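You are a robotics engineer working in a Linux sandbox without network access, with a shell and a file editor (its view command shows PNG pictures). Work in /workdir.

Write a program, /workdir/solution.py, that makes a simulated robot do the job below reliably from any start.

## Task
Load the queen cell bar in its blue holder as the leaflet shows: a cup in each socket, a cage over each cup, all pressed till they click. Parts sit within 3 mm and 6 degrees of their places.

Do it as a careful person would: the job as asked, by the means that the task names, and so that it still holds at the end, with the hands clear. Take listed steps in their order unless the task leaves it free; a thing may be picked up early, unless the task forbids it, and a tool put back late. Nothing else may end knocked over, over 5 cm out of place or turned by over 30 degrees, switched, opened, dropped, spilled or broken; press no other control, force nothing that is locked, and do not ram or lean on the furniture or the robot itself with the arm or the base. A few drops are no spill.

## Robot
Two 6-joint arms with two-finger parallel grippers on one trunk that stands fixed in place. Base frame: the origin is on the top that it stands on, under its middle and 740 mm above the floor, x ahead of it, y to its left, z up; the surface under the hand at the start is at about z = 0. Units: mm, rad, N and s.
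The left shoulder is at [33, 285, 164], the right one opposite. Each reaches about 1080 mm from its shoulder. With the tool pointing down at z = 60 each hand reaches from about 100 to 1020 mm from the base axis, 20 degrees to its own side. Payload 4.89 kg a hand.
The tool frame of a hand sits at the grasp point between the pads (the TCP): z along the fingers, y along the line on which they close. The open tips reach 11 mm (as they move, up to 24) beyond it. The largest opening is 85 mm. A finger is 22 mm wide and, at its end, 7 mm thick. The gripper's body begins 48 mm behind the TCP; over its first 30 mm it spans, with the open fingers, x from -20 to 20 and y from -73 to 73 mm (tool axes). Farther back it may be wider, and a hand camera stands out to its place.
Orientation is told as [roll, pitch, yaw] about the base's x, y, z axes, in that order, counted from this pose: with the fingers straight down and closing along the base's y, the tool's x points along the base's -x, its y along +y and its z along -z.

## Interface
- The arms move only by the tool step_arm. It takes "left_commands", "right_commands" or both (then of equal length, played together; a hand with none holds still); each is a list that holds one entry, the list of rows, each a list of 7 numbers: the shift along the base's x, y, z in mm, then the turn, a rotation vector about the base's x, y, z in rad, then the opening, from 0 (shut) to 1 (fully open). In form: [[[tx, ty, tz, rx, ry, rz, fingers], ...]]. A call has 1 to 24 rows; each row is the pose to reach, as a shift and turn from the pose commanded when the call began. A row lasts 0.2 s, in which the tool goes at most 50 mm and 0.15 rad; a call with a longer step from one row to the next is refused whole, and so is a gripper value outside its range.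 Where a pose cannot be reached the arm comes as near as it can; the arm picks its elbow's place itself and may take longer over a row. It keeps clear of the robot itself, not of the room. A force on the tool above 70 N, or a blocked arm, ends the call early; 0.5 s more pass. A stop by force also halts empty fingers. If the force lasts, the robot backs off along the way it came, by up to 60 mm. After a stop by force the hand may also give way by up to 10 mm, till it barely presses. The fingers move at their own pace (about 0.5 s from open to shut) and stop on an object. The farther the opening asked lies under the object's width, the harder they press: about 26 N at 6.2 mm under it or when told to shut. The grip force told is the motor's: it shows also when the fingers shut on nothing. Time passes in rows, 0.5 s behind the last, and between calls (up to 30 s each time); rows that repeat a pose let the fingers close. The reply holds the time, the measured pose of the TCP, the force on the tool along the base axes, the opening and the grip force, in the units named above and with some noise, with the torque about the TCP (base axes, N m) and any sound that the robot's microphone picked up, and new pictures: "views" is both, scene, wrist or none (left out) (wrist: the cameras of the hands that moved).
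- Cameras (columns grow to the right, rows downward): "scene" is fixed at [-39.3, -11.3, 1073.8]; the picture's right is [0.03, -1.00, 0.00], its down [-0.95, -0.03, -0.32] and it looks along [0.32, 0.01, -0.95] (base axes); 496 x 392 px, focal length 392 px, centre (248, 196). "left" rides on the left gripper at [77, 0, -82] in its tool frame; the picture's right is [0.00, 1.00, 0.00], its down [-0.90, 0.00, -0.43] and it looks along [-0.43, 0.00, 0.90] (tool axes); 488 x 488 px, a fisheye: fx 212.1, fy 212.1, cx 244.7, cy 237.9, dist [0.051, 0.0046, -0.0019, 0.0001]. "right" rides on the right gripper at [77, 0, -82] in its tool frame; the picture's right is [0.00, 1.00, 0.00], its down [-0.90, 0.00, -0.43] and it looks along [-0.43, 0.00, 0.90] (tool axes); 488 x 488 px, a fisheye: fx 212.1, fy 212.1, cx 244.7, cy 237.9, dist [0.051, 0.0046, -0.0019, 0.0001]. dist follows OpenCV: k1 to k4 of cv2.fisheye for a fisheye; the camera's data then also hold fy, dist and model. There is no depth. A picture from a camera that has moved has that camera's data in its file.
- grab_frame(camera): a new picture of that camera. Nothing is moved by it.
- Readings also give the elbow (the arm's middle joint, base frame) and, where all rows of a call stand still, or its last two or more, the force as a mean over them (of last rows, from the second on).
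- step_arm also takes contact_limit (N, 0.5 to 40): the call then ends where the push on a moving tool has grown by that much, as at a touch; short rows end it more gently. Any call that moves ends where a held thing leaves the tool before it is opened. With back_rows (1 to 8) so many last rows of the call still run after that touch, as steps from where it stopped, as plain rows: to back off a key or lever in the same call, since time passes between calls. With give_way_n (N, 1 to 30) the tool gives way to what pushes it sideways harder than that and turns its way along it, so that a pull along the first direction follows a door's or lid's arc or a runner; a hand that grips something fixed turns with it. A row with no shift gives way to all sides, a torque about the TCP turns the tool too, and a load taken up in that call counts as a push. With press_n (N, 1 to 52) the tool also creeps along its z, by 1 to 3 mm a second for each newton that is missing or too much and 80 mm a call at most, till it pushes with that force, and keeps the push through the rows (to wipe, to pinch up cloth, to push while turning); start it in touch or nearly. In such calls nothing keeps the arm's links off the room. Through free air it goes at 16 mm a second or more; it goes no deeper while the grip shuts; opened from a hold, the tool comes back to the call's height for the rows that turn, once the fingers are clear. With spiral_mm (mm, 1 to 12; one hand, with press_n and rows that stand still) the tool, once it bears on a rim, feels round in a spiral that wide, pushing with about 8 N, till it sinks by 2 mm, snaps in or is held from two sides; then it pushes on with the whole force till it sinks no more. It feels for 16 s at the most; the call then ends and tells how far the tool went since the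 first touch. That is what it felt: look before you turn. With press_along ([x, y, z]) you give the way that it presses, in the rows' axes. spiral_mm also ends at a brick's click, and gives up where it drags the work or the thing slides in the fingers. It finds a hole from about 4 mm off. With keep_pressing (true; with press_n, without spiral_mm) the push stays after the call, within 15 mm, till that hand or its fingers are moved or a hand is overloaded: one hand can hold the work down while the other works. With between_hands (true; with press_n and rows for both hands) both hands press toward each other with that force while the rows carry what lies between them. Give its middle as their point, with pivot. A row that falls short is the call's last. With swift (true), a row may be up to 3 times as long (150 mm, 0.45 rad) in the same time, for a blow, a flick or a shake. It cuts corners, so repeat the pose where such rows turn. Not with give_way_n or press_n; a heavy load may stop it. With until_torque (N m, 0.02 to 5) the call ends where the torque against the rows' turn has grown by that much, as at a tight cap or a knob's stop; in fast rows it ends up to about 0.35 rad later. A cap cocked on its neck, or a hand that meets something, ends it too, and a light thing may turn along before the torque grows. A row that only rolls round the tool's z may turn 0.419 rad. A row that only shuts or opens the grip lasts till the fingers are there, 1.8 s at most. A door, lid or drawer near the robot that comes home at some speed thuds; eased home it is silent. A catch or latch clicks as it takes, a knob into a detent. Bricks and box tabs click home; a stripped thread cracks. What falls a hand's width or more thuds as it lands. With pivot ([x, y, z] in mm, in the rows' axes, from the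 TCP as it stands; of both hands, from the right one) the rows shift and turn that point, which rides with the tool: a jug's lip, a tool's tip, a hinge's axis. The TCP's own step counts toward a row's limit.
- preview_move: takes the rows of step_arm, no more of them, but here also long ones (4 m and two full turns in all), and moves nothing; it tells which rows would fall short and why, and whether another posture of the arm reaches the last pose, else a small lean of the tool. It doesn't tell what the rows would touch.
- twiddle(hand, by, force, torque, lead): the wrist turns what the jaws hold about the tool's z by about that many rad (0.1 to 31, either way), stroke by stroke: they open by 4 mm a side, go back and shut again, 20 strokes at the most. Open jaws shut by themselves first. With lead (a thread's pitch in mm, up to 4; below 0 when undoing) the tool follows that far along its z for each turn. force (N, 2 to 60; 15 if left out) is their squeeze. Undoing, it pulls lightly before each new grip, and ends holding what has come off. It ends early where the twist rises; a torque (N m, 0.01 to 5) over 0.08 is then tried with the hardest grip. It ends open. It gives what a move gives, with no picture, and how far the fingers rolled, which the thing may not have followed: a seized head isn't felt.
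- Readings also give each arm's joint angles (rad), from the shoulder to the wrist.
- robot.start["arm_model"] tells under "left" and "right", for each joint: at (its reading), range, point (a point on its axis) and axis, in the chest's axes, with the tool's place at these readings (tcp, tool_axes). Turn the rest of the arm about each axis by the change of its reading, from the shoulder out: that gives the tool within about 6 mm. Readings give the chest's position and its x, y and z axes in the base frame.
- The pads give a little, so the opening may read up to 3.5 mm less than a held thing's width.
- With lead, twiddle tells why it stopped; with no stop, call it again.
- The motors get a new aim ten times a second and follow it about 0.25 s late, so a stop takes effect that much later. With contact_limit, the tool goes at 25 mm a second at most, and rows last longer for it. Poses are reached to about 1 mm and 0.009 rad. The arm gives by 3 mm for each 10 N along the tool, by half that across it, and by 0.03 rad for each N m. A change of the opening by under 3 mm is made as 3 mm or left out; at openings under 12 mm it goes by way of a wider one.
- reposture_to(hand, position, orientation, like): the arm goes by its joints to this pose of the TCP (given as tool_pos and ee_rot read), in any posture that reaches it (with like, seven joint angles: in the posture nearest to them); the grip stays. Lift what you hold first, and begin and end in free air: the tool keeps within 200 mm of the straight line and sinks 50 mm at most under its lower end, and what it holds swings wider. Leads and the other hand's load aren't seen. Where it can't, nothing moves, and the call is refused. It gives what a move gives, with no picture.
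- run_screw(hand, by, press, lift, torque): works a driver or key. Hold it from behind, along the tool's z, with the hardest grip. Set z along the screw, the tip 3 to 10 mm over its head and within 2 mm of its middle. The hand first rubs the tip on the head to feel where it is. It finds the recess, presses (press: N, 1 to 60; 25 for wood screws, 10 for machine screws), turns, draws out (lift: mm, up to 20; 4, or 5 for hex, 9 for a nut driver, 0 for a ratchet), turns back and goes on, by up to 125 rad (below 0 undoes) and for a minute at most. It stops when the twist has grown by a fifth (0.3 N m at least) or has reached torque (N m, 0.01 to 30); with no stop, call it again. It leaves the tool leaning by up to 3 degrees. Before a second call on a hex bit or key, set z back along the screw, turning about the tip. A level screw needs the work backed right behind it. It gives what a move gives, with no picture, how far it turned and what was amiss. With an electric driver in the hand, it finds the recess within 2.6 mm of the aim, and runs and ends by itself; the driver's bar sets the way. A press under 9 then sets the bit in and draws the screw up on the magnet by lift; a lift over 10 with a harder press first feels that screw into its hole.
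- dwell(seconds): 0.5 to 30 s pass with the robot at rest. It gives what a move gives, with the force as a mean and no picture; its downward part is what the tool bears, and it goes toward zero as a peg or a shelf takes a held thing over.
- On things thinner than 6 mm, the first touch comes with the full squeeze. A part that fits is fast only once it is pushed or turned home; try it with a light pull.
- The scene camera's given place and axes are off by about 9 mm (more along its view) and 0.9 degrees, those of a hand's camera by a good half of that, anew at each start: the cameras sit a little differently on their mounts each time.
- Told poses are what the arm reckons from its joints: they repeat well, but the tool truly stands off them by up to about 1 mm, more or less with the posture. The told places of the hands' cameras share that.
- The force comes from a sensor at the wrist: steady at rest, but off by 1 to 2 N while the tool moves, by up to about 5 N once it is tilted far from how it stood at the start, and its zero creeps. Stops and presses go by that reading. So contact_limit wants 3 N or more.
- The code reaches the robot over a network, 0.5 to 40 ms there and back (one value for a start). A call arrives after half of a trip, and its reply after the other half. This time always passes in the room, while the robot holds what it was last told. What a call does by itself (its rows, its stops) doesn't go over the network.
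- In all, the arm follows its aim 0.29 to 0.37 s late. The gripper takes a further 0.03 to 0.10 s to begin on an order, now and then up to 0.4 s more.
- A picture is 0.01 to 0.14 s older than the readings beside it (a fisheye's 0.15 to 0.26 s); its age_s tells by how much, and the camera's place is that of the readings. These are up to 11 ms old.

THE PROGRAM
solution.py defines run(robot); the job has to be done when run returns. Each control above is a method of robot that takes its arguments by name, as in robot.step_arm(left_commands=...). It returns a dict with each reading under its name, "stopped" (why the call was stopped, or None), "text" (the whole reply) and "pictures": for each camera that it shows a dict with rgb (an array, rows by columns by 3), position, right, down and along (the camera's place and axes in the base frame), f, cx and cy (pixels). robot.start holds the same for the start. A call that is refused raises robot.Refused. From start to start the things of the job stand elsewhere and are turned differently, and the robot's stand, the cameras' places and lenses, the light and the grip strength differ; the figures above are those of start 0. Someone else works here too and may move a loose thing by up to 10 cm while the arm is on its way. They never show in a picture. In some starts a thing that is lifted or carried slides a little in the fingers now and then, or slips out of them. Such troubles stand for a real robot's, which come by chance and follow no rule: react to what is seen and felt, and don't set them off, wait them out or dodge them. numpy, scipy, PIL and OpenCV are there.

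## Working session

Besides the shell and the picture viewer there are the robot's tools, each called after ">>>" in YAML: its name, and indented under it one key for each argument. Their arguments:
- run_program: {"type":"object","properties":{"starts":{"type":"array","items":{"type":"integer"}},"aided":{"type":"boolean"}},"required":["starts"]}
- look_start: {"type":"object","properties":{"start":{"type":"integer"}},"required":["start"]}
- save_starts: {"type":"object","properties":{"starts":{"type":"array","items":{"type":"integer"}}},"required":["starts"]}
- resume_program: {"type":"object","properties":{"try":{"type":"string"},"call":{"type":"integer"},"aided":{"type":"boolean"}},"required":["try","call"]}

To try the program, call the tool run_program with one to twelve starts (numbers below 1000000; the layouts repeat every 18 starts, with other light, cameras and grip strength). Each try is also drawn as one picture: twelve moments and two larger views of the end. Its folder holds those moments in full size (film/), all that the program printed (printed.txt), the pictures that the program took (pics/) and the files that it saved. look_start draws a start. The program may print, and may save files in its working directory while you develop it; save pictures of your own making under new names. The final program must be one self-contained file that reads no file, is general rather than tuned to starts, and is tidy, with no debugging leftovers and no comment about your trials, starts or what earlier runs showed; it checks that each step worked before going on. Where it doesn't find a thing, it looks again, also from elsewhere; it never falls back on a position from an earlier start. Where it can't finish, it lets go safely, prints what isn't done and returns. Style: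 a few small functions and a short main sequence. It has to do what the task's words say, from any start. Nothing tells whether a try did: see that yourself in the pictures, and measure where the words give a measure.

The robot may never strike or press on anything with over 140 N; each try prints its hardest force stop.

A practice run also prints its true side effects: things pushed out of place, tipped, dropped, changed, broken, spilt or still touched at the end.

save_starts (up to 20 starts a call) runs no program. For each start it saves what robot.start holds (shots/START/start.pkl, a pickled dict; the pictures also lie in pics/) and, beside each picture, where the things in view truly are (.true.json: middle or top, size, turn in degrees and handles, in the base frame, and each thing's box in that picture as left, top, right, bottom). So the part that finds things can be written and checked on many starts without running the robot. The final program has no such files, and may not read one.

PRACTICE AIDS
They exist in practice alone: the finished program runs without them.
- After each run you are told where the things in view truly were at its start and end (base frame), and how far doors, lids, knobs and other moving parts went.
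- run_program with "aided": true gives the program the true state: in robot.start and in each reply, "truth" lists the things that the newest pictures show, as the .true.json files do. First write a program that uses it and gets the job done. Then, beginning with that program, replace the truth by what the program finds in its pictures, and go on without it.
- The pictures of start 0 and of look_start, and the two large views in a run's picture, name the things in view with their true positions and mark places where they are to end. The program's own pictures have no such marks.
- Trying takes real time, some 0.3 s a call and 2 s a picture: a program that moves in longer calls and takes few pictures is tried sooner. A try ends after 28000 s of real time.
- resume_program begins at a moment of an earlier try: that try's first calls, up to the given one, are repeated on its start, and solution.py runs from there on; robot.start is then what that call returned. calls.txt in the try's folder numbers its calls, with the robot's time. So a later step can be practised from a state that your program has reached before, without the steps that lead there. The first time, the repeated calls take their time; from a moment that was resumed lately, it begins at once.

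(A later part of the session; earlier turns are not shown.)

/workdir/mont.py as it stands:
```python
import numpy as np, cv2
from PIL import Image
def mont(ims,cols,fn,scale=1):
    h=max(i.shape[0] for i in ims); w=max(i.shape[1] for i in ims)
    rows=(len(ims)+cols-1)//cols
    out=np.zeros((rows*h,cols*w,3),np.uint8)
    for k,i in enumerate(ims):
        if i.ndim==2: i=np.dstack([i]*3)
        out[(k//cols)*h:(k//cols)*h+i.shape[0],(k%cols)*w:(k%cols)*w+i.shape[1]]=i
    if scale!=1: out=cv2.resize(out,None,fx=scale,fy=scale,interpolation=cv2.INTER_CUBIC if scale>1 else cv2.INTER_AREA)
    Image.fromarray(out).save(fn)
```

>>> run_program:
  starts: [314,315,316,317,318,319,320,321,322,323]
  aided: true

```text
start 314: the program ran to its end; ended at 893 s after 374 calls; force stops 0; side effects: none; picture: runs/033_start314/film.png
truly, at the start (base frame, mm): cell bar middle [199.0, 84.0, 12.0], turned -96.0 degrees; queen cell cup middle [356.0, 158.0, 9.0], turned -46.0 degrees; roller cage middle [204.0, -192.0, 14.0], turned -160.0 degrees; queen cell cup middle [117.0, 81.0, 9.0], turned 143.0 degrees; roller cage middle [111.0, -26.0, 14.0], turned 153.0 degrees; queen cell cup middle [416.0, 326.0, 9.0], turned -151.0 degrees; roller cage middle [381.0, -348.0, 14.0], turned -140.0 degrees; roller cage middle [385.0, -208.0, 14.0], turned 15.0 degrees; queen cell cup middle [402.0, 382.0, 9.0], turned -178.0 degrees; roller cage middle [265.0, -164.0, 14.0], turned 116.0 degrees; cell bar leaflet middle [573.0, -60.0, 133.0], turned -88.0 degrees
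truly, at the end (base frame, mm): cell bar middle [230.0, 63.0, 18.0], turned -89.0 degrees; queen cell cup middle [356.0, 158.0, 9.0], turned -46.0 degrees; roller cage middle [204.0, -192.0, 14.0], turned -160.0 degrees; queen cell cup middle [117.0, 81.0, 9.0], turned 143.0 degrees; roller cage middle [111.0, -26.0, 14.0], turned 153.0 degrees; queen cell cup middle [416.0, 326.0, 9.0], turned -151.0 degrees; roller cage middle [381.0, -348.0, 14.0], turned -140.0 degrees; queen cell cup middle [127.0, 174.0, 9.0], turned -163.0 degrees; roller cage middle [385.0, -208.0, 14.0], turned 15.0 degrees; queen cell cup middle [402.0, 382.0, 9.0], turned -178.0 degrees; roller cage middle [265.0, -164.0, 14.0], turned 116.0 degrees; frame bottom bar middle [320.0, 625.0, 25.0], turned -90.0 degrees; frame top bar middle [260.0, 625.0, 30.0], turned -90.0 degrees; bar rest middle [290.0, 625.0, 10.0], turned -90.0 degrees; cup rack middle [290.0, 305.0, 10.0], turned -90.0 degrees; cage rack middle [303.0, -262.0, 11.0], turned -74.0 degrees
Not done: the bar, cup 1, cup 2, cup 3, cup 4, cup 5, cage 1, cage 2, cage 3, cage 4, cage 5

start 315: the program ran to its end; ended at 1802 s after 844 calls; force stops 0; side effects: none; picture: runs/033_start315/film.png
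truly, at the start (base frame, mm): cell bar middle [400.0, 179.0, 12.0], turned 97.0 degrees; queen cell cup middle [378.0, 330.0, 9.0], turned 96.0 degrees; roller cage middle [212.0, -182.0, 14.0], turned 104.0 degrees; queen cell cup middle [149.0, 58.0, 9.0], turned -149.0 degrees; roller cage middle [373.0, -36.0, 14.0], turned -77.0 degrees; queen cell cup middle [149.0, 259.0, 9.0], turned 163.0 degrees; roller cage middle [415.0, -188.0, 14.0], turned 79.0 degrees; queen cell cup middle [209.0, 324.0, 9.0], turned -74.0 degrees; roller cage middle [260.0, 9.0, 26.0], turned -157.0 degrees; queen cell cup middle [124.0, 112.0, 9.0], turned 119.0 degrees; roller cage middle [269.0, -71.0, 26.0], turned -1.0 degrees; cell bar leaflet middle [560.0, -27.0, 133.0], turned -90.0 degrees; cage rack middle [279.0, -291.0, 11.0], turned -86.0 degrees; cup rack middle [290.0, 255.0, 10.0], turned -90.0 degrees
truly, at the end (base frame, mm): cell bar middle [291.0, -11.0, 34.0], turned 90.0 degrees; queen cell cup middle [291.0, -101.0, 55.0], turned 79.0 degrees; roller cage middle [291.0, -101.0, 73.0], turned 95.0 degrees; queen cell cup middle [291.0, -11.0, 55.0], turned 66.0 degrees; roller cage middle [291.0, -56.0, 73.0], turned -30.0 degrees; roller cage middle [291.0, 79.0, 73.0], turned 80.0 degrees; roller cage middle [291.0, 34.0, 73.0], turned 94.0 degrees; queen cell cup middle [291.0, -56.0, 55.0], turned 138.0 degrees; roller cage middle [291.0, -11.0, 73.0], turned -71.0 degrees; frame bottom bar middle [320.0, 575.0, 25.0], turned -90.0 degrees; frame top bar middle [260.0, 575.0, 30.0], turned -90.0 degrees; bar rest middle [290.0, 575.0, 10.0], turned -90.0 degrees; cage rack middle [279.0, -291.0, 11.0], turned -86.0 degrees; cup rack middle [290.0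, 254.0, 10.0], turned -90.0 degrees
The cell bar is loaded.

start 316: the program ran to its end; ended at 1248 s after 613 calls; force stops 0; side effects: cb cage is still touched; picture: runs/033_start316/film.png
truly, at the start (base frame, mm): cell bar middle [144.0, 59.0, 12.0], turned -82.0 degrees; queen cell cup middle [370.0, 220.0, 9.0], turned 15.0 degrees; roller cage middle [174.0, -171.0, 14.0], turned 125.0 degrees; queen cell cup middle [296.0, 78.0, 21.0], turned 6.0 degrees; roller cage middle [421.0, 2.0, 14.0], turned 169.0 degrees; queen cell cup middle [226.0, 4.0, 9.0], turned 161.0 degrees; roller cage middle [291.0, -276.0, 14.0], turned -100.0 degrees; queen cell cup middle [373.0, 84.0, 9.0], turned -34.0 degrees; roller cage middle [175.0, -124.0, 14.0], turned -4.0 degrees; queen cell cup middle [127.0, 215.0, 9.0], turned 27.0 degrees; roller cage middle [288.0, -311.0, 14.0], turned 1.0 degrees; cell bar leaflet middle [532.0, 69.0, 133.0], turned -84.0 degrees; cage rack middle [304.0, -169.0, 11.0], turned -93.0 degrees
truly, at the end (base frame, mm): cell bar middle [289.0, 91.0, 34.0], turned -90.0 degrees; queen cell cup middle [289.0, 136.0, 55.0], turned -7.0 degrees; roller cage middle [174.0, -171.0, 14.0], turned 125.0 degrees; queen cell cup middle [289.0, 1.0, 55.0], turned 90.0 degrees; roller cage middle [422.0, 1.0, 14.0], turned 171.0 degrees; queen cell cup middle [289.0, 46.0, 55.0], turned 55.0 degrees; roller cage middle [291.0, -276.0, 14.0], turned -100.0 degrees; queen cell cup middle [289.0, 91.0, 55.0], turned 71.0 degrees; roller cage middle [358.0, -192.0, 51.0], turned 130.0 degrees; queen cell cup middle [289.0, 181.0, 55.0], turned 51.0 degrees; roller cage middle [288.0, -311.0, 14.0], turned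 1.0 degrees; cage rack middle [304.0, -169.0, 11.0], turned -93.0 degrees; cell bar leaflet middle [532.0, 69.0, 133.0], turned -84.0 degrees; cup rack middle [290.0, 355.0, 10.0], turned -90.0 degrees; frame bottom bar middle [320.0, 675.0, 25.0], turned -90.0 degrees; frame top bar middle [260.0, 675.0, 30.0], turned -90.0 degrees
Not done: cage 1, cage 2, cage 3, cage 4, cage 5

start 317: the program ran to its end; ended at 2552 s after 1131 calls; force stops 0; side effects: none; picture: runs/033_start317/film.png
truly, at the start (base frame, mm): cell bar middle [151.0, -53.0, 12.0], turned -90.0 degrees; queen cell cup middle [226.0, 387.0, 9.0], turned -87.0 degrees; roller cage middle [346.0, 43.0, 26.0], turned -15.0 degrees; queen cell cup middle [427.0, 224.0, 9.0], turned -105.0 degrees; roller cage middle [268.0, -103.0, 17.0], turned 54.0 degrees; queen cell cup middle [464.0, 283.0, 9.0], turned 177.0 degrees; roller cage middle [418.0, -52.0, 14.0], turned -129.0 degrees; queen cell cup middle [248.0, 220.0, 9.0], turned -60.0 degrees; roller cage middle [246.0, 40.0, 14.0], turned -4.0 degrees; queen cell cup middle [464.0, 213.0, 9.0], turned -105.0 degrees; roller cage middle [395.0, -330.0, 14.0], turned -11.0 degrees; cell bar leaflet middle [594.0, 52.0, 133.0], turned -90.0 degrees; cup rack middle [340.0, 305.0, 10.0], turned -90.0 degrees; cage rack middle [317.0, -212.0, 11.0], turned -97.0 degrees
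truly, at the end (base frame, mm): cell bar middle [341.0, 39.0, 34.0], turned -90.0 degrees; queen cell cup middle [341.0, 84.0, 55.0], turned 86.0 degrees; roller cage middle [341.0, -51.0, 73.0], turned 54.0 degrees; queen cell cup middle [341.0, 129.0, 55.0], turned -21.0 degrees; roller cage middle [341.0, 129.0, 73.0], turned 87.0 degrees; queen cell cup middle [341.0, 39.0, 55.0], turned 82.0 degrees; roller cage middle [341.0, -6.0, 73.0], turned -153.0 degrees; queen cell cup middle [341.0, -51.0, 55.0], turned 147.0 degrees; roller cage middle [341.0, 84.0, 73.0], turned -101.0 degrees; queen cell cup middle [341.0, -6.0, 55.0], turned 80.0 degrees; roller cage middle [341.0, 39.0, 73.0], turned -91.0 degrees; frame bottom bar middle [370.0, 625.0, 25.0], turned -90.0 degrees; frame top bar middle [310.0, 625.0, 30.0], turned -90.0 degrees; bar rest middle [340.0, 625.0, 10.0], turned -90.0 degrees; cup rack middle [340.0, 305.0, 10.0], turned -90.0 degrees; cage rack middle [317.0, -212.0, 11.0], turned -97.0 degrees
The cell bar is loaded.

start 318: the program ran to its end; ended at 1877 s after 834 calls; force stops 0; side effects: none; picture: runs/033_start318/film.png
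truly, at the start (base frame, mm): cell bar middle [230.0, -232.0, 12.0], turned -90.0 degrees; queen cell cup middle [260.0, 340.0, 9.0], turned 176.0 degrees; roller cage middle [226.0, 195.0, 14.0], turned 127.0 degrees; queen cell cup middle [158.0, -46.0, 9.0], turned 2.0 degrees; roller cage middle [319.0, -7.0, 26.0], turned -43.0 degrees; queen cell cup middle [188.0, 51.0, 9.0], turned 87.0 degrees; roller cage middle [304.0, -82.0, 26.0], turned 152.0 degrees; queen cell cup middle [418.0, 73.0, 9.0], turned -128.0 degrees; roller cage middle [358.0, -382.0, 14.0], turned -166.0 degrees; queen cell cup middle [364.0, 381.0, 9.0], turned 112.0 degrees; roller cage middle [414.0, -72.0, 20.0], turned 127.0 degrees; cell bar leaflet middle [616.0, -111.0, 133.0], turned -92.0 degrees; cage rack middle [340.0, -275.0, 11.0], turned -90.0 degrees
truly, at the end (base frame, mm): cell bar middle [340.0, -10.0, 34.0], turned -90.0 degrees; queen cell cup middle [340.0, 35.0, 55.0], turned -95.0 degrees; roller cage middle [226.0, 195.0, 14.0], turned 127.0 degrees; queen cell cup middle [138.0, -374.0, 9.0], turned -98.0 degrees; roller cage middle [507.0, -10.0, 14.0], turned 174.0 degrees; queen cell cup middle [340.0, -10.0, 55.0], turned 176.0 degrees; roller cage middle [164.0, 23.0, 14.0], turned 133.0 degrees; queen cell cup middle [340.0, -100.0, 55.0], turned 119.0 degrees; roller cage middle [358.0, -382.0, 14.0], turned -166.0 degrees; queen cell cup middle [340.0, -55.0, 55.0], turned -88.0 degrees; roller cage middle [449.0, -155.0, 14.0], turned 0.0 degrees; frame bottom bar middle [370.0, 575.0, 25.0], turned -90.0 degrees; frame top bar middle [310.0, 575.0, 30.0], turned -90.0 degrees; bar rest middle [340.0, 575.0, 10.0], turned -90.0 degrees;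 cage rack middle [340.0, -275.0, 11.0], turned -90.0 degrees; cup rack middle [340.0, 255.0, 10.0], turned -90.0 degrees
Not done: cup 5, cage 1, cage 2, cage 3, cage 4, cage 5

start 319: the program ran to its end; ended at 1675 s after 785 calls; force stops 0; side effects: none; picture: runs/033_start319/film.png
truly, at the start (base frame, mm): cell bar middle [169.0, 140.0, 12.0], turned -114.0 degrees; queen cell cup middle [312.0, 380.0, 9.0], turned -51.0 degrees; roller cage middle [187.0, -78.0, 14.0], turned -138.0 degrees; queen cell cup middle [268.0, 180.0, 21.0], turned -138.0 degrees; roller cage middle [398.0, -250.0, 14.0], turned 73.0 degrees; queen cell cup middle [181.0, 378.0, 9.0], turned -132.0 degrees; roller cage middle [278.0, -276.0, 19.0], turned -158.0 degrees; queen cell cup middle [312.0, 341.0, 9.0], turned 146.0 degrees; roller cage middle [348.0, -170.0, 24.0], turned 95.0 degrees; queen cell cup middle [353.0, 170.0, 9.0], turned -73.0 degrees; roller cage middle [359.0, 20.0, 14.0], turned 81.0 degrees; cell bar leaflet middle [552.0, 0.0, 133.0], turned -93.0 degrees; cage rack middle [290.0, -175.0, 11.0], turned -90.0 degrees
truly, at the end (base frame, mm): cell bar middle [290.0, 90.0, 34.0], turned 90.0 degrees; queen cell cup middle [290.0, 135.0, 55.0], turned 45.0 degrees; roller cage middle [187.0, -78.0, 14.0], turned -138.0 degrees; queen cell cup middle [290.0, 0.0, 55.0], turned -78.0 degrees; roller cage middle [398.0, -250.0, 14.0], turned 73.0 degrees; queen cell cup middle [221.0, 102.0, 17.0], turned -18.0 degrees; roller cage middle [278.0, -276.0, 19.0], turned -158.0 degrees; queen cell cup middle [290.0, 90.0, 55.0], turned 83.0 degrees; roller cage middle [348.0, -170.0, 24.0], turned 95.0 degrees;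 queen cell cup middle [290.0, 45.0, 55.0], turned 31.0 degrees; roller cage middle [361.0, 20.0, 14.0], turned -8.0 degrees; cup rack middle [386.0, 357.0, 10.0], turned -88.0 degrees; frame bottom bar middle [320.0, 675.0, 25.0], turned -90.0 degrees; frame top bar middle [260.0, 675.0, 30.0], turned -90.0 degrees; bar rest middle [290.0, 675.0, 10.0], turned -90.0 degrees
Not done: cup 5, cage 1, cage 2, cage 3, cage 4, cage 5

start 320: the program ran to its end; ended at 1602 s after 711 calls; force stops 0; side effects: none; picture: runs/033_start320/film.png
truly, at the start (base frame, mm): cell bar middle [110.0, 102.0, 12.0], turned -106.0 degrees; queen cell cup middle [454.0, 105.0, 9.0], turned 68.0 degrees; roller cage middle [202.0, 34.0, 14.0], turned -40.0 degrees; queen cell cup middle [342.0, -36.0, 21.0], turned -72.0 degrees; roller cage middle [242.0, 75.0, 14.0], turned -147.0 degrees; queen cell cup middle [420.0, 170.0, 9.0], turned -22.0 degrees; roller cage middle [470.0, -127.0, 14.0], turned 6.0 degrees; queen cell cup middle [400.0, 36.0, 9.0], turned 0.0 degrees; roller cage middle [438.0, -145.0, 14.0], turned 175.0 degrees; queen cell cup middle [245.0, 277.0, 9.0], turned 38.0 degrees; roller cage middle [459.0, -198.0, 14.0], turned 13.0 degrees; cell bar leaflet middle [605.0, 165.0, 133.0], turned -96.0 degrees; cage rack middle [340.0, -225.0, 11.0], turned -90.0 degrees; cup rack middle [340.0, 305.0, 10.0], turned -90.0 degrees
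truly, at the end (base frame, mm): cell bar middle [340.0, 40.0, 34.0], turned -90.0 degrees; queen cell cup middle [340.0, 40.0, 55.0], turned 81.0 degrees; roller cage middle [158.0, 68.0, 14.0], turned -39.0 degrees; queen cell cup middle [226.0, -40.0, 17.0], turned 113.0 degrees; roller cage middle [264.0, 96.0, 14.0], turned -146.0 degrees; queen cell cup middle [340.0, -5.0, 55.0], turned 30.0 degrees; roller cage middle [470.0, -127.0, 14.0], turned 6.0 degrees; queen cell cup middle [340.0, 85.0, 55.0], turned 64.0 degrees; roller cage middle [438.0, -145.0, 14.0], turned 175.0 degrees; queen cell cup middle [340.0, -50.0, 55.0], turned 118.0 degrees; roller cage middle [459.0, -198.0, 14.0], turned 13.0 degrees; frame bottom bar middle [370.0, 625.0, 25.0], turned -90.0 degrees; frame top bar middle [310.0, 625.0, 30.0], turned -90.0 degrees; bar rest middle [340.0, 625.0, 10.0], turned -90.0 degrees; cup rack middle [340.0, 305.0, 10.0], turned -90.0 degrees; cell bar leaflet middle [605.0, 165.0, 133.0], turned -96.0 degrees
Not done: cup 5, cage 1, cage 2, cage 3, cage 4, cage 5

start 321: the program ran to its end; ended at 1981 s after 927 calls; force stops 0; side effects: none; picture: runs/033_start321/film.png
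truly, at the start (base frame, mm): cell bar middle [188.0, 25.0, 12.0], turned -93.0 degrees; queen cell cup middle [374.0, 239.0, 9.0], turned 79.0 degrees; roller cage middle [176.0, -287.0, 14.0], turned -47.0 degrees; queen cell cup middle [117.0, 111.0, 9.0], turned -154.0 degrees; roller cage middle [402.0, -44.0, 14.0], turned -129.0 degrees; queen cell cup middle [296.0, 64.0, 21.0], turned 122.0 degrees; roller cage middle [328.0, 2.0, 26.0], turned 66.0 degrees; queen cell cup middle [262.0, -33.0, 21.0], turned 6.0 degrees; roller cage middle [171.0, -184.0, 14.0], turned -162.0 degrees; queen cell cup middle [149.0, 220.0, 9.0], turned 36.0 degrees; roller cage middle [415.0, -400.0, 19.0], turned 0.0 degrees; cell bar leaflet middle [555.0, 10.0, 133.0], turned -93.0 degrees; cage rack middle [356.0, -313.0, 11.0], turned -71.0 degrees; cup rack middle [290.0, 255.0, 10.0], turned -90.0 degrees
truly, at the end (base frame, mm): cell bar middle [290.0, -10.0, 34.0], turned -90.0 degrees; queen cell cup middle [290.0, -55.0, 55.0], turned 138.0 degrees; roller cage middle [290.0, 35.0, 73.0], turned -37.0 degrees; queen cell cup middle [290.0, -10.0, 55.0], turned -97.0 degrees; roller cage middle [290.0, -10.0, 73.0], turned -118.0 degrees; queen cell cup middle [290.0, -100.0, 55.0], turned 93.0 degrees; roller cage middle [290.0, -100.0, 73.0], turned -138.0 degrees; roller cage middle [291.0, 80.0, 73.0], turned -142.0 degrees; roller cage middle [290.0, -55.0, 73.0], turned 5.0 degrees; frame bottom bar middle [320.0, 575.0, 25.0], turned -90.0 degrees; frame top bar middle [260.0, 575.0, 30.0], turned -90.0 degrees; bar rest middle [290.0, 575.0, 10.0], turned -90.0 degrees; cage rack middle [356.0, -313.0, 11.0], turned -71.0 degrees; cup rack middle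 [290.0, 255.0, 10.0], turned -90.0 degrees
The cell bar is loaded.

start 322: the program ran to its end; ended at 1740 s after 840 calls; force stops 0; side effects: none; picture: runs/033_start322/film.png
truly, at the start (base frame, mm): cell bar middle [173.0, 160.0, 12.0], turned -88.0 degrees; queen cell cup middle [398.0, 148.0, 9.0], turned -29.0 degrees; roller cage middle [369.0, -238.0, 24.0], turned 51.0 degrees; queen cell cup middle [184.0, 360.0, 9.0], turned 12.0 degrees; roller cage middle [203.0, -93.0, 14.0], turned 83.0 degrees; queen cell cup middle [220.0, 176.0, 9.0], turned 92.0 degrees; roller cage middle [374.0, -309.0, 19.0], turned -48.0 degrees; queen cell cup middle [363.0, 196.0, 9.0], turned -63.0 degrees; roller cage middle [177.0, -223.0, 14.0], turned -168.0 degrees; queen cell cup middle [107.0, 149.0, 9.0], turned 141.0 degrees; roller cage middle [511.0, -293.0, 14.0], turned -54.0 degrees; cell bar leaflet middle [543.0, 136.0, 133.0], turned -92.0 degrees
truly, at the end (base frame, mm): cell bar middle [290.0, 89.0, 34.0], turned 90.0 degrees; queen cell cup middle [290.0, 44.0, 55.0], turned 32.0 degrees; roller cage middle [369.0, -238.0, 24.0], turned 51.0 degrees; queen cell cup middle [290.0, -1.0, 55.0], turned 162.0 degrees; roller cage middle [290.0, 134.0, 73.0], turned 53.0 degrees; roller cage middle [422.0, -367.0, 14.0], turned -134.0 degrees; queen cell cup middle [290.0, 134.0, 55.0], turned -20.0 degrees; roller cage middle [77.0, 330.0, 14.0], turned -78.0 degrees; queen cell cup middle [290.0, 89.0, 55.0], turned 13.0 degrees; roller cage middle [290.0, 179.0, 73.0], turned -127.0 degrees; cup rack middle [290.0, 355.0, 10.0], turned -90.0 degrees; frame bottom bar middle [320.0, 675.0, 25.0], turned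 -90.0 degrees; frame top bar middle [260.0, 675.0, 30.0], turned -90.0 degrees; bar rest middle [290.0, 675.0, 10.0], turned -90.0 degrees; cell bar leaflet middle [543.0, 136.0, 133.0], turned -92.0 degrees; cage rack middle [371.0, -202.0, 11.0], turned -95.0 degrees
Not done: cage 3, cage 4, cage 5

start 323: the program ran to its end; ended at 1341 s after 654 calls; force stops 0; side effects: cb cage is still touched; picture: runs/033_start323/film.png
truly, at the start (base frame, mm): cell bar middle [159.0, 89.0, 12.0], turned 85.0 degrees; queen cell cup middle [442.0, 89.0, 9.0], turned 35.0 degrees; roller cage middle [311.0, -351.0, 14.0], turned -44.0 degrees; queen cell cup middle [227.0, 29.0, 9.0], turned 21.0 degrees; roller cage middle [287.0, 18.0, 24.0], turned -112.0 degrees; queen cell cup middle [288.0, 415.0, 9.0], turned 57.0 degrees; roller cage middle [315.0, -298.0, 19.0], turned -47.0 degrees; queen cell cup middle [228.0, 338.0, 9.0], turned -71.0 degrees; roller cage middle [239.0, -65.0, 14.0], turned -62.0 degrees; queen cell cup middle [321.0, -43.0, 21.0], turned 157.0 degrees; roller cage middle [434.0, -111.0, 14.0], turned 173.0 degrees; cell bar leaflet middle [607.0, 142.0, 133.0], turned -87.0 degrees; cage rack middle [252.0, -249.0, 11.0], turned -108.0 degrees; cup rack middle [340.0, 305.0, 10.0], turned -90.0 degrees
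truly, at the end (base frame, mm): cell bar middle [340.0, 40.0, 34.0], turned 90.0 degrees; queen cell cup middle [340.0, 85.0, 55.0], turned -55.0 degrees; roller cage middle [311.0, -351.0, 14.0], turned -44.0 degrees; queen cell cup middle [340.0, 40.0, 55.0], turned 177.0 degrees; roller cage middle [340.0, 130.0, 73.0], turned -39.0 degrees; queen cell cup middle [340.0, -50.0, 55.0], turned 138.0 degrees; roller cage middle [352.0, -278.0, 56.0], turned -51.0 degrees; queen cell cup middle [340.0, -5.0, 55.0], turned 42.0 degrees; roller cage middle [340.0, 85.0, 73.0], turned 7.0 degrees; queen cell cup middle [340.0, 130.0, 55.0], turned 70.0 degrees; roller cage middle [502.0, 46.0, 14.0], turned 4.0 degrees; cage rack middle [252.0, -249.0, 11.0], turned -108.0 degrees; frame bottom bar middle [370.0, 625.0, 25.0], turned -90.0 degrees; frame top bar middle [310.0, 625.0, 30.0], turned -90.0 degrees; bar rest middle [340.0, 625.0, 10.0], turned -90.0 degrees; cup rack middle [340.0, 305.0, 10.0], turned -90.0 degrees
Not done: cage 3, cage 4, cage 5
```

```bash
cd /workdir; for s in 316 323; do echo == $s; grep -v "  shot\|   part\|^bar \|^calib" runs/033_start$s/log.txt | cut -c1-330 | awk '{k=substr($0,index($0,"]")); if(!(k in seen) || seen[k]<1) print; seen[k]++}' | tail -14; done
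```

```text
== 316
  #549 t1169 {'contact_limit': 5} [179.7, 166.2, 29.3] F [0.6, -0.4, -0.7] w 31.2 []
  #554 t1180 {'contact_limit': 7} [299.6, 196.5, 75.5] F [1.5, -1.4, -0.2] w 16.8 ["stopped in row 7 (left hand): the force on the tool changed by as much as was asked; the commanded pose now lies on the row's line, as far along as the tool got"]
  #555 t1189 {'press_n': 9, 'spiral_mm': 5, 'press_along': [0, 0, -1]} [299.2, 199.1, 69.8] F [1.5, -3.1, 0.9] w 16.8 ['the left tool went since the first touch: [-1.1, 1.7, -4.2]', 'stopped in row 3 (left hand): it sank and bears again, or is held from two sides; the commanded pose is now the measured one']
  #556 t1190 {'contact_limit': 7} [299.4, 199.1, 69.7] F [0.9, -2.5, 1.9] w 16.8 ["stopped in row 3 (left hand): the force on the tool changed by as much as was asked; the commanded pose now lies on the row's line, as far along as the tool got"]
  #560 t1201 {'contact_limit': 5} [290.6, 179.9, 109.5] F [0.1, -0.7, -0.6] w 0.0 []
  #561 t1205 {'contact_limit': 4} [291.1, 179.7, 95.8] F [0.2, -0.2, 0.5] w 0.0 ["stopped in row 17 (left hand): the force on the tool changed by as much as was asked; the commanded pose now lies on the row's line, as far along as the tool got"]
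  #562 t1208 {'press_n': 24} [291.4, 179.3, 94.5] F [-2.1, 0.7, 25.3] w 0.0 ['heard: snap']
  #564 t1210 {'contact_limit': 4} [290.1, 179.8, 94.7] F [0.6, -0.3, 0.0] w 0.0 ["stopped in row 5 (left hand): the force on the tool changed by as much as was asked; the commanded pose now lies on the row's line, as far along as the tool got"]
DONE cup 5
move right 10.7 [ 174.76 -123.87   13.75] tool [ 0. -0. -1.] [-0.65 -0.76 -0.  ] to [ 430.   -296.     14.75] [ 0.  0. -1.] 85
move right 10.7 [ 174.9  -123.7    13.75] tool [-0.  0. -1.] [-0.65 -0.76  0.  ] to [ 430.   -296.     14.75] [ 0.  0. -1.] 85
  #578 t1240 {'contact_limit': 5} [175.4, -123.6, 21.1] F [-0.4, -0.5, -1.6] w 85.2 []
  gripped 72.0
SETBACK 1.035294117647059 is not a number from 0 to 1
== 323
move left 9.8 [238.47 -65.1   13.75] tool [-0.37 -0.2  -0.91] [-0.8  -0.42  0.42] to [339.88  84.88  36.99] [ 0.45  0.78 -0.42] 41.5
  #591 t1270 {'contact_limit': 5} [256.6, -55.5, 32.2] F [-0.5, 0.6, 0.5] w 41.6 []
  #596 t1285 {'contact_limit': 7} [332.1, 70.8, 98.3] F [-1.7, 0.9, 3.0] w 27.2 []
  #597 t1286 {'contact_limit': 7} [332.2, 70.4, 94.4] F [-2.1, 0.4, 4.6] w 27.2 ["stopped in row 5 (left hand): the force on the tool changed by as much as was asked; the commanded pose now lies on the row's line, as far along as the tool got"]
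  #601 t1298 {'contact_limit': 5} [340.4, 84.5, 146.7] F [-0.7, 0.7, 1.0] w 0.0 []
  #602 t1302 {'contact_limit': 4} [340.4, 84.3, 133.9] F [0.1, 0.4, 1.9] w 0.0 ["stopped in row 17 (left hand): the force on the tool changed by as much as was asked; the commanded pose now lies on the row's line, as far along as the tool got"]
  #603 t1304 {'press_n': 24} [341.1, 84.4, 132.4] F [-2.9, 3.4, 24.2] w 0.0 ['heard: snap']
  #605 t1307 {'contact_limit': 4} [340.3, 84.6, 132.6] F [-0.2, 1.2, 2.0] w 0.0 ["stopped in row 6 (left hand): the force on the tool changed by as much as was asked; the commanded pose now lies on the row's line, as far along as the tool got"]
DONE cage 2
move right 10.9 [ 314.46 -297.58   20.73] tool [-0.16 -0.1  -0.98] [-0.5   0.86 -0.01] to [ 383.82 -263.     14.75] [ 0.  0. -1.] 85
move right 10.9 [ 315.44 -298.1    19.91] tool [-0.15 -0.1  -0.98] [-0.5   0.86 -0.01] to [ 383.82 -263.     14.75] [ 0.  0. -1.] 85
  #620 t1336 {'contact_limit': 5} [316.1, -297.6, 27.4] F [-1.1, 0.3, -0.2] w 85.2 []
  gripped 71.6
SETBACK 1.035294117647059 is not a number from 0 to 1
```

```bash
cd /workdir && for s in 314 318 322; do echo == $s; grep -v "  shot\|   part\|^calib\|^surveyed" runs/033_start$s/log.txt | grep -v "^bar .* 0\.9" | cut -c1-190 | tail -32; done
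```

```text
== 314
move right 12.0 [198.25  84.14  12.  ] tool [ 0.  0. -1.] [-0.1  -0.99  0.  ] to [290.21  40.34  22.  ] [-0. -0. -1.] 46
move right 12.0 [199.1   84.84  12.  ] tool [ 0.  0. -1.] [-0.1 -1.   0. ] to [290.21  40.34  22.  ] [-0. -0. -1.] 46
  #71 t148 {'contact_limit': 5} [199.0, 84.8, 27.2] F [0.3, -0.9, 0.0] w 46.0 []
  at grasp [-0.29  0.01 -0.12]
  gripped 35.9
DROP bar [257.3  58.6  89.1]
SETBACK the thing slipped out of the fingers
bar [229.64  62.46   3.62] [-0.01  1.   -0.01] 0.7034068136272545
FALSE cup [253.26 556.88  14.98] shots 18
SETBACK nothing can be got at
bar [231.66  63.41   8.55] [-0.01  1.    0.01] 0.5884244372990354
SETBACK nothing can be got at
bar [229.43  62.73   5.72] [-0.01  1.   -0.01] 0.7414965986394558
SETBACK nothing can be got at
bar [231.06  62.86   7.08] [ 0.  1. -0.] 0.587378640776699
SETBACK nothing can be got at
bar [228.66  63.01   8.26] [-0.01  1.   -0.  ] 0.861646234676007
SETBACK nothing can be got at
bar [229.57  62.67   3.63] [-0.01  1.   -0.01] 0.7025948103792415
SETBACK nothing can be got at
bar [231.85  63.08   8.54] [-0.02  1.   -0.01] 0.5955414012738853
SETBACK nothing can be got at
== 318
move left 11.7 [460.  370.    9.5] tool [-0.   -0.64 -0.77] [ 0.    0.77 -0.64] to [339.8   35.01  38.  ] [-0.59 -0.49 -0.64] 31.0
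move left 10.2 [457.14 370.22   8.5 ] tool [-0.   -0.64 -0.77] [ 0.    0.77 -0.64] to [339.8   35.01  38.  ] [-0.59 -0.49 -0.64] 31.0
  #474 t1033 {'contact_limit': 5} [458.2, 384.0, 29.0] F [0.1, 0.3, 0.4] w 31.2 []
  at grasp [-0.15  0.28 -0.32]
  gripped 17.2
  #478 t1042 {} [442.8, 224.8, 61.3] F [0.1, 0.4, 0.5] w 8.0 ['stopped in row 20 (left hand): the held thing left the tool; the commanded pose is now the measured one']
SETBACK the thing slipped out of the fingers
  #523 t1152 {'contact_limit': 5} [340.1, 35.0, 109.4] F [0.5, 0.3, 0.5] w 0.0 []
  #524 t1157 {'contact_limit': 4} [340.1, 34.9, 91.2] F [-0.2, -0.2, 0.1] w 0.0 []
  top [ 0.36 -0.22 -4.04] False
move left 9.5 [447.58 295.29   8.5 ] tool [-0.28  0.45 -0.85] [ 0.45 -0.72 -0.53] to [339.8   35.01  38.  ] [-0.65 -0.55 -0.53] 31.0
move left 9.5 [447.11 295.53   8.5 ] tool [-0.29  0.44 -0.85] [ 0.47 -0.71 -0.53] to [339.8   35.01  38.  ] [-0.65 -0.55 -0.53] 31.0
  #538 t1183 {'contact_limit': 5} [453.6, 285.8, 30.0] F [-0.4, -0.4, 0.3] w 30.8 []
  at grasp [-0.15  0.09  0.04]
  gripped 17.2
  #543 t1196 {'contact_limit': 7} [354.3, 48.0, 67.6] F [1.0, 0.4, 2.2] w 17.2 ["stopped in row 11 (left hand): the force on the tool changed by as much as was asked; the commanded pose now 
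  down [-0.39  0.18  1.4 ]
  #547 t1208 {'contact_limit': 5} [340.2, 34.9, 109.7] F [0.2, 0.7, -0.5] w 0.0 []
  #548 t1211 {'contact_limit': 4} [340.2, 35.1, 96.1] F [-0.2, 0.1, 1.0] w 0.0 ["stopped in row 16 (left hand): the force on the tool changed by as much as was asked; the commanded pose now 
  top [0.45 0.13 0.86] False
  #549 t1214 {'press_n': 24} [340.6, 34.4, 94.7] F [-4.1, 1.2, 23.6] w 0.0 ['heard: snap']
  #551 t1216 {'contact_limit': 4} [340.0, 35.0, 95.0] F [0.0, 0.0, 0.6] w 0.0 ["stopped in row 5 (left hand): the force on the tool changed by as much as was asked; the commanded pose now li
  top [ 0.25  0.03 -0.24] True
DONE cup 4
SETBACK nothing can be got at
SETBACK nothing can be got at
SETBACK nothing can be got at
SETBACK nothing can be got at
SETBACK nothing can be got at
SETBACK nothing can be got at
SETBACK nothing can be got at
SETBACK nothing can be got at
== 322
move left 10.7 [ 421.37 -367.69   13.75] tool [ 0.38 -0.37 -0.85] [-0.61  0.59 -0.53] to [289.68  89.84  37.  ] [-0.15  0.83 -0.53] 41.5
SETBACK there is no place to look from
move left 10.7 [ 421.37 -367.69   13.75] tool [ 0.38 -0.37 -0.85] [-0.61  0.59 -0.53] to [289.68  89.84  37.  ] [-0.15  0.83 -0.53] 41.5
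SETBACK there is no place to look from
move left 10.7 [ 421.37 -367.69   13.75] tool [ 0.38 -0.37 -0.85] [-0.61  0.59 -0.53] to [289.68  89.84  37.  ] [-0.15  0.83 -0.53] 41.5
SETBACK there is no place to look from
move left 10.7 [ 421.37 -367.69   13.75] tool [ 0.38 -0.37 -0.85] [-0.61  0.59 -0.53] to [289.68  89.84  37.  ] [-0.15  0.83 -0.53] 41.5
SETBACK there is no place to look from
move left 10.7 [ 421.37 -367.69   13.75] tool [ 0.38 -0.37 -0.85] [-0.61  0.59 -0.53] to [289.68  89.84  37.  ] [-0.15  0.83 -0.53] 41.5
SETBACK there is no place to look from
move left 10.7 [ 421.37 -367.69   13.75] tool [ 0.38 -0.37 -0.85] [-0.61  0.59 -0.53] to [289.68  89.84  37.  ] [-0.15  0.83 -0.53] 41.5
SETBACK there is no place to look from
move left 10.7 [ 421.37 -367.69   13.75] tool [ 0.38 -0.37 -0.85] [-0.61  0.59 -0.53] to [289.68  89.84  37.  ] [-0.15  0.83 -0.53] 41.5
SETBACK there is no place to look from
move left 10.7 [ 421.37 -367.69   13.75] tool [ 0.38 -0.37 -0.85] [-0.61  0.59 -0.53] to [289.68  89.84  37.  ] [-0.15  0.83 -0.53] 41.5
SETBACK there is no place to look from
move left 10.7 [ 421.37 -367.69   13.75] tool [ 0.38 -0.37 -0.85] [-0.61  0.59 -0.53] to [289.68  89.84  37.  ] [-0.15  0.83 -0.53] 41.5
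SETBACK there is no place to look from
move left 10.7 [ 421.37 -367.69   13.75] tool [ 0.38 -0.37 -0.85] [-0.61  0.59 -0.53] to [289.68  89.84  37.  ] [-0.15  0.83 -0.53] 41.5
SETBACK there is no place to look from
move left 10.7 [ 421.37 -367.69   13.75] tool [ 0.38 -0.37 -0.85] [-0.61  0.59 -0.53] to [289.68  89.84  37.  ] [-0.15  0.83 -0.53] 41.5
SETBACK there is no place to look from
move left 10.7 [ 421.37 -367.69   13.75] tool [ 0.38 -0.37 -0.85] [-0.61  0.59 -0.53] to [289.68  89.84  37.  ] [-0.15  0.83 -0.53] 41.5
SETBACK there is no place to look from
move left 10.7 [ 421.37 -367.69   13.75] tool [ 0.38 -0.37 -0.85] [-0.61  0.59 -0.53] to [289.68  89.84  37.  ] [-0.15  0.83 -0.53] 41.5
SETBACK there is no place to look from
move left 10.7 [ 421.37 -367.69   13.75] tool [ 0.38 -0.37 -0.85] [-0.61  0.59 -0.53] to [289.68  89.84  37.  ] [-0.15  0.83 -0.53] 41.5
SETBACK there is no place to look from
move left 10.7 [ 421.37 -367.69   13.75] tool [ 0.38 -0.37 -0.85] [-0.61  0.59 -0.53] to [289.68  89.84  37.  ] [-0.15  0.83 -0.53] 41.5
SETBACK there is no place to look from
move left 10.7 [ 421.37 -367.69   13.75] tool [ 0.38 -0.37 -0.85] [-0.61  0.59 -0.53] to [289.68  89.84  37.  ] [-0.15  0.83 -0.53] 41.5
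SETBACK there is no place to look from
```

```bash
cd /workdir && python3 t_slip.py 033_ 2>&1 | cut -c4-150; grep -n "DROP" runs/033_start318/log.txt; grep -v "   part\|^calib\|^surveyed" runs/033_start322/log.txt | grep -B14 -m1 "no place" | cut -c1-170; cat ov.py | head -40
```

```text
_start314 DROP from [199.  85.  12.] to [290.  40.  22.] at [257.  59.  89.] -> [(' bar', (230, 63, 18), 28)]
_start315 DROP from [259.   9.  26.] to [ 433. -336.   15.] at [ 426. -184.  104.] -> [('cage', (385, -182, 14), 41), ('cage', (422, -180, 27), 6)]
_start315 DROP from [149.  58.   8.] to [423. 159.  10.] at [285.  76.  82.] -> [(' cup', (291, 80, 53), 7)]
_start315 DROP from [149. 258.   8.] to [438. 279.  10.] at [280. 235.  70.] -> [(' cup', (289, 237, 29), 9)]
_start315      from [415. 370.   8.] to [290.  34.  38.] at [400. 221.  62.] -> [(' cup', (405, 243, 9), 22)]
_start315 DROP from [ 453. -202.   14.] to [289.  79.  37.] at [350. -25.  96.] -> [('cage', (375, -42, 14), 31), ('cage', (435, 177, 14), 219)]
_start315 DROP from [ 415. -186.   14.] to [ 290. -101.   37.] at [ 320. -117.  155.] -> [('cage', (361, -130, 20), 43)]
_start316 DROP from [ 448. -243.    8.] to [290.  90.  38.] at [323.  30. 113.] -> [(' cup', (367, 36, 9), 44)]
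_start316 DROP from [ 447. -244.    8.] to [290. 135.  38.] at [322.  86. 107.] -> [(' cup', (400, 123, 9), 87)]
_start317 DROP from [152. -53.  12.] to [340.  40.  22.] at [288.  24.  89.] -> [(' bar', (254, 32, 12), 35), ('cage', (257, -113, 15), 140), ('cag
_start317 DROP from [427. 224.   8.] to [341.  -5.  38.] at [374.  51.  89.] -> [(' cup', (408, -14, 9), 73), ('cage', (464, -99, 14), 175)]
_start317 DROP from [226. 387.   8.] to [340.  40.  38.] at [255. 245.  67.] -> [(' cup', (234, 197, 9), 53)]
_start317 DROP from [220. -19.   8.] to [340.  85.  38.] at [291. -34.  89.] -> [(' cup', (215, -49, 9), 78)]
_start317 DROP from [408. -14.   8.] to [474. 152.  10.] at [445.  83.  77.] -> [('cage', (473, 143, 14), 66), (' cup', (465, 93, 9), 22)]
_start317 DROP from [ 258. -113.   14.] to [340. 130.  37.] at [293.  50. 148.] -> [('cage', (237, -5, 14), 79)]
_start317 DROP from [190.  62.  14.] to [340.  85.  37.] at [262.  67.  82.] -> [('cage', (203, 91, 14), 64)]
_start317      from [203.  91.  14.] to [340.  85.  37.] at [225.  76.  64.] -> [('cage', (201, 103, 14), 36)]
_start317 DROP from [ 396. -330.   14.] to [ 476. -263.   15.] at [ 439. -256.   57.] -> [('cage', (448, -262, 14), 10)]
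_start317 DROP from [219. -65.  14.] to [341.  -5.  37.] at [320. -30. 126.] -> [('cage', (229, -38, 14), 91)]
_start317      from [229. -38.  14.] to [341.  -5.  37.] at [231. -38. 110.] -> [('cage', (283, -27, 22), 53)]
_start317      from [473. 143.  14.] to [238.  86.  15.] at [404. 133. 128.] -> [('cage', (423, 169, 14), 41)]
_start318 DROP from [304. -82.  27.] to [235. -41.  15.] at [280. -36.  64.] -> [('cage', (197, -13, 14), 86)]
_start318 DROP from [363. 380.   8.] to [340. -55.  38.] at [370.  10.  88.] -> [('cage', (507, -10, 14), 138), (' cup', (497, 182, 9), 213)]
_start318 DROP from [188.  52.   8.] to [340. -10.  38.] at [260.  32.  74.] -> [(' cup', (247, -26, 9), 60)]
_start318 DROP from [ 190. -140.    8.] to [340.  35.  38.] at [271. -72.  92.] -> [(' cup', (138, -374, 9), 329), ('cage', (164, 23, 14), 143)]
_start318      from [457. 370.   8.] to [340.  35.  38.] at [443. 225.  61.] -> [(' cup', (447, 296, 9), 71)]
_start319 DROP from [169. 140.  12.] to [289.  90.  22.] at [222. 112.  81.] -> [(' bar', (216, 99, 21), 14)]
_start319 DROP from [415. -76.   8.] to [289.  45.  38.] at [327.   3. 123.] -> [(' cup', (442, 119, 9), 164)]
_start319 DROP from [187. 224.   8.] to [289.  90.  38.] at [253.  66. 101.] -> [(' cup', (221, 102, 17), 48)]
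_start320 DROP from [221. -78.   8.] to [340. -50.  38.] at [314. -32.  89.] -> [(' cup', (226, -42, 17), 89)]
_start320 DROP from [221. -78.   8.] to [468. 101.  10.] at [316.  15. 114.] -> [(' cup', (216, 70, 9), 114), ('cage', (158, 68, 14), 166), ('cage'
_start321 DROP from [262. -33.  21.] to [444. 152.  10.] at [366.  70.  60.] -> [(' cup', (356, -22, 9), 92)]
_start321 DROP from [417. 116.   8.] to [290. -10.  38.] at [352.  49.  72.] -> [(' cup', (380, 33, 9), 32)]
_start321 DROP from [191. 142.   8.] to [290.  35.  38.] at [245.  25.  86.] -> [(' cup', (169, -12, 9), 84)]
_start321 DROP from [355. -22.   8.] to [423.  56.  10.] at [408.  58.  59.] -> [(' cup', (407, 59, 9), 1)]
_start321 DROP from [427. 324.  14.] to [289.  80.  37.] at [366. 178.  92.] -> [('cage', (345, 155, 14), 31)]
_start321      from [401. -45.  14.] to [290. -10.  37.] at [321.  -4. 180.] -> [('cage', (413, 40, 14), 102)]
_start321      from [ 415. -400.   19.] to [ 433. -111.   15.] at [ 452. -247.  170.] -> [('cage', (397, -300, 23), 77)]
_start321 DROP from [431. 310.  14.] to [ 290. -100.   37.] at [ 298. -114.  158.] -> [('cage', (290, -100, 74), 16)]
_start322 DROP from [362. 196.   8.] to [290.  -0.  38.] at [352.  89.  60.] -> [(' cup', (402, 98, 9), 51)]
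_start322 DROP from [189.  23.   8.] to [290.  45.  38.] at [304.  56.  81.] -> [(' cup', (290, 45, 56), 18)]
_start322 DROP from [402.  98.   8.] to [206.  85.  10.] at [242.  97.  83.] -> [(' cup', (165, 197, 9), 127)]
_start322 DROP from [190. 100.   8.] to [289. 135.  38.] at [299. 152. 121.] -> [(' cup', (103, -30, 9), 267)]
_start322 DROP from [220. 177.   8.] to [206. 100.  10.] at [195. 119.  63.] -> [(' cup', (227, 95, 9), 40)]
_start322 DROP from [ 177. -223.   14.] to [289. 180.  37.] at [246. -15. 120.] -> [('cage', (77, 330, 14), 385)]
_start322 DROP from [203. -93.  14.] to [431. -47.  15.] at [347. -64.  74.] -> [('cage', (399, -97, 14), 62)]
_start322 DROP from [ 374. -309.   19.] to [ 427. -396.   15.] at [ 416. -341.   58.] -> [('cage', (422, -367, 14), 27)]
_start323 DROP from [321. -43.  21.] to [ 407. -244.   10.] at [ 391. -142.   80.] -> [(' cup', (386, -146, 9), 6)]
_start323 DROP from [226.  29.   8.] to [340.  -5.  38.] at [320.  -8. 123.] -> [(' cup', (127, 46, 9), 200)]
_start323 DROP from [221.  98.   8.] to [340.  85.  38.] at [330.  93.  88.] -> [(' cup', (208, 31, 9), 137)]
_start323 DROP from [ 431. -228.    8.] to [340. 130.  38.] at [431.  10.  80.] -> [(' cup', (414, -13, 9), 29)]
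_start323 DROP from [ 434. -111.   14.] to [340.  85.  37.] at [354.  64. 153.] -> [('cage', (502, 46, 14), 150)]
60:DROP cage [279.7 -36.5  64.1]
131:DROP cup [370.1  10.4  87.5]
181:DROP cup [259.7  32.3  74.3]
241:DROP cup [270.9 -72.5  91.7]
  gripped 27.1
DROP cage [ 416.  -341.1   58.2]
SETBACK the thing slipped out of the fingers
  shot 128 right [ 475.3 -330.3  217.5] cpu 259
  shot 129 right [ 310.1 -329.4  217.7] cpu 259
  shot 130 right [266.1 -90.  218.1] cpu 259
  shot 131 right [475.5 -90.3 218. ] cpu 259
  shot 132 left [474.5 379.9 217.9] cpu 259
  shot 133 left [310.7 380.2 217.8] cpu 259
  shot 134 left [267.2 139.9 217.7] cpu 260
  shot 135 left [475.  140.1 218.7] cpu 260
MISSED roller cage [77.0, 330.0, 14.0] tilt 90 holder [-211.64  241.07   13.95] shots 128
FALSE cup [314.74 585.78  22.46] shots 128
move left 10.7 [ 421.37 -367.69   13.75] tool [ 0.38 -0.37 -0.85] [-0.61  0.59 -0.53] to [289.68  89.84  37.  ] [-0.15  0.83 -0.53] 41.5
SETBACK there is no place to look from
import sys,re,glob,pickle
log=lambda *a:0
exec(''.join(open(f'src/{f}.py').read() for f in('a_base','b_see','c_move','d_plan')))
from mont import mont
np.set_printoptions(precision=2,suppress=True,linewidth=170)
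def shot(run,i): return pickle.load(open(glob.glob(f'runs/{run}*/shot%03d.pkl'%i)[0],'rb'))
def view(s): return View(s['pic'],Pose(s['p'],s['R']),s['w'],s['mount'])
def holds(run):
    L=open(glob.glob(f'runs/{run}*/log.txt')[0]).read().split('\n'); out=[]
    for i,l in enumerate(L):
        if l.startswith('  hold'):
            s=shot(run,int([k for k in L[:i] if k.startswith('  shot')][-1].split()[1])); a,b=re.findall(r'\[(.*?)\]',l.split('grasp')[1])[:2]
            g=Pose(np.array(a.split(),float),turn(np.array(b.split(','),float)))
            v=view(s); v.tool=Pose(np.zeros(3),np.eye(3)); v.clear[:]=True
            out.append((v,Bar(g.inverse()) if s['w']>32 else Part(CUP if s['w']<20 else CAGE,g.inverse()),s))
    return out
def draw(v,things,half=70,k=3,centre=None):
    u,w=(v.project(things[0].middle) if centre is None else np.array(centre)).astype(int)
    im=np.pad(v.rgb,((half,half),(half,half),(0,0)))[w:w+2*half,u:u+2*half]
    im=cv2.resize((255*(im.clip(0,255)/255)**0.7).astype(np.uint8),None,fx=k,fy=k,interpolation=cv2.INTER_CUBIC)
    for t,c in zip(things,((255,0,255),(0,255,255))):
        eye=t.pose.inverse()(v.camera().pos)
        pts=bar_outline(eye)[0] if isinstance(t,Bar) else turned_outline(t.kind.profile,eye,t.kind.colour_change)[0]
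        for p in (v.project(t.pose(pts))-[u-half,w-half]+.5)*k-.5: cv2.circle(im,tuple(np.round(p).astype(int).tolist()),1,c,-1)
    return im
if __name__=='__main__':
    H=holds(sys.argv[1]); ids=[int(a) for a in sys.argv[2:]]
    mont([draw(H[i][0],[H[i][1]],half=80 if H[i][1].kind is CAGE else 48,k=2.5 if H[i][1].kind is CAGE else 4.17) for i in ids],3,'v/a.png')
```

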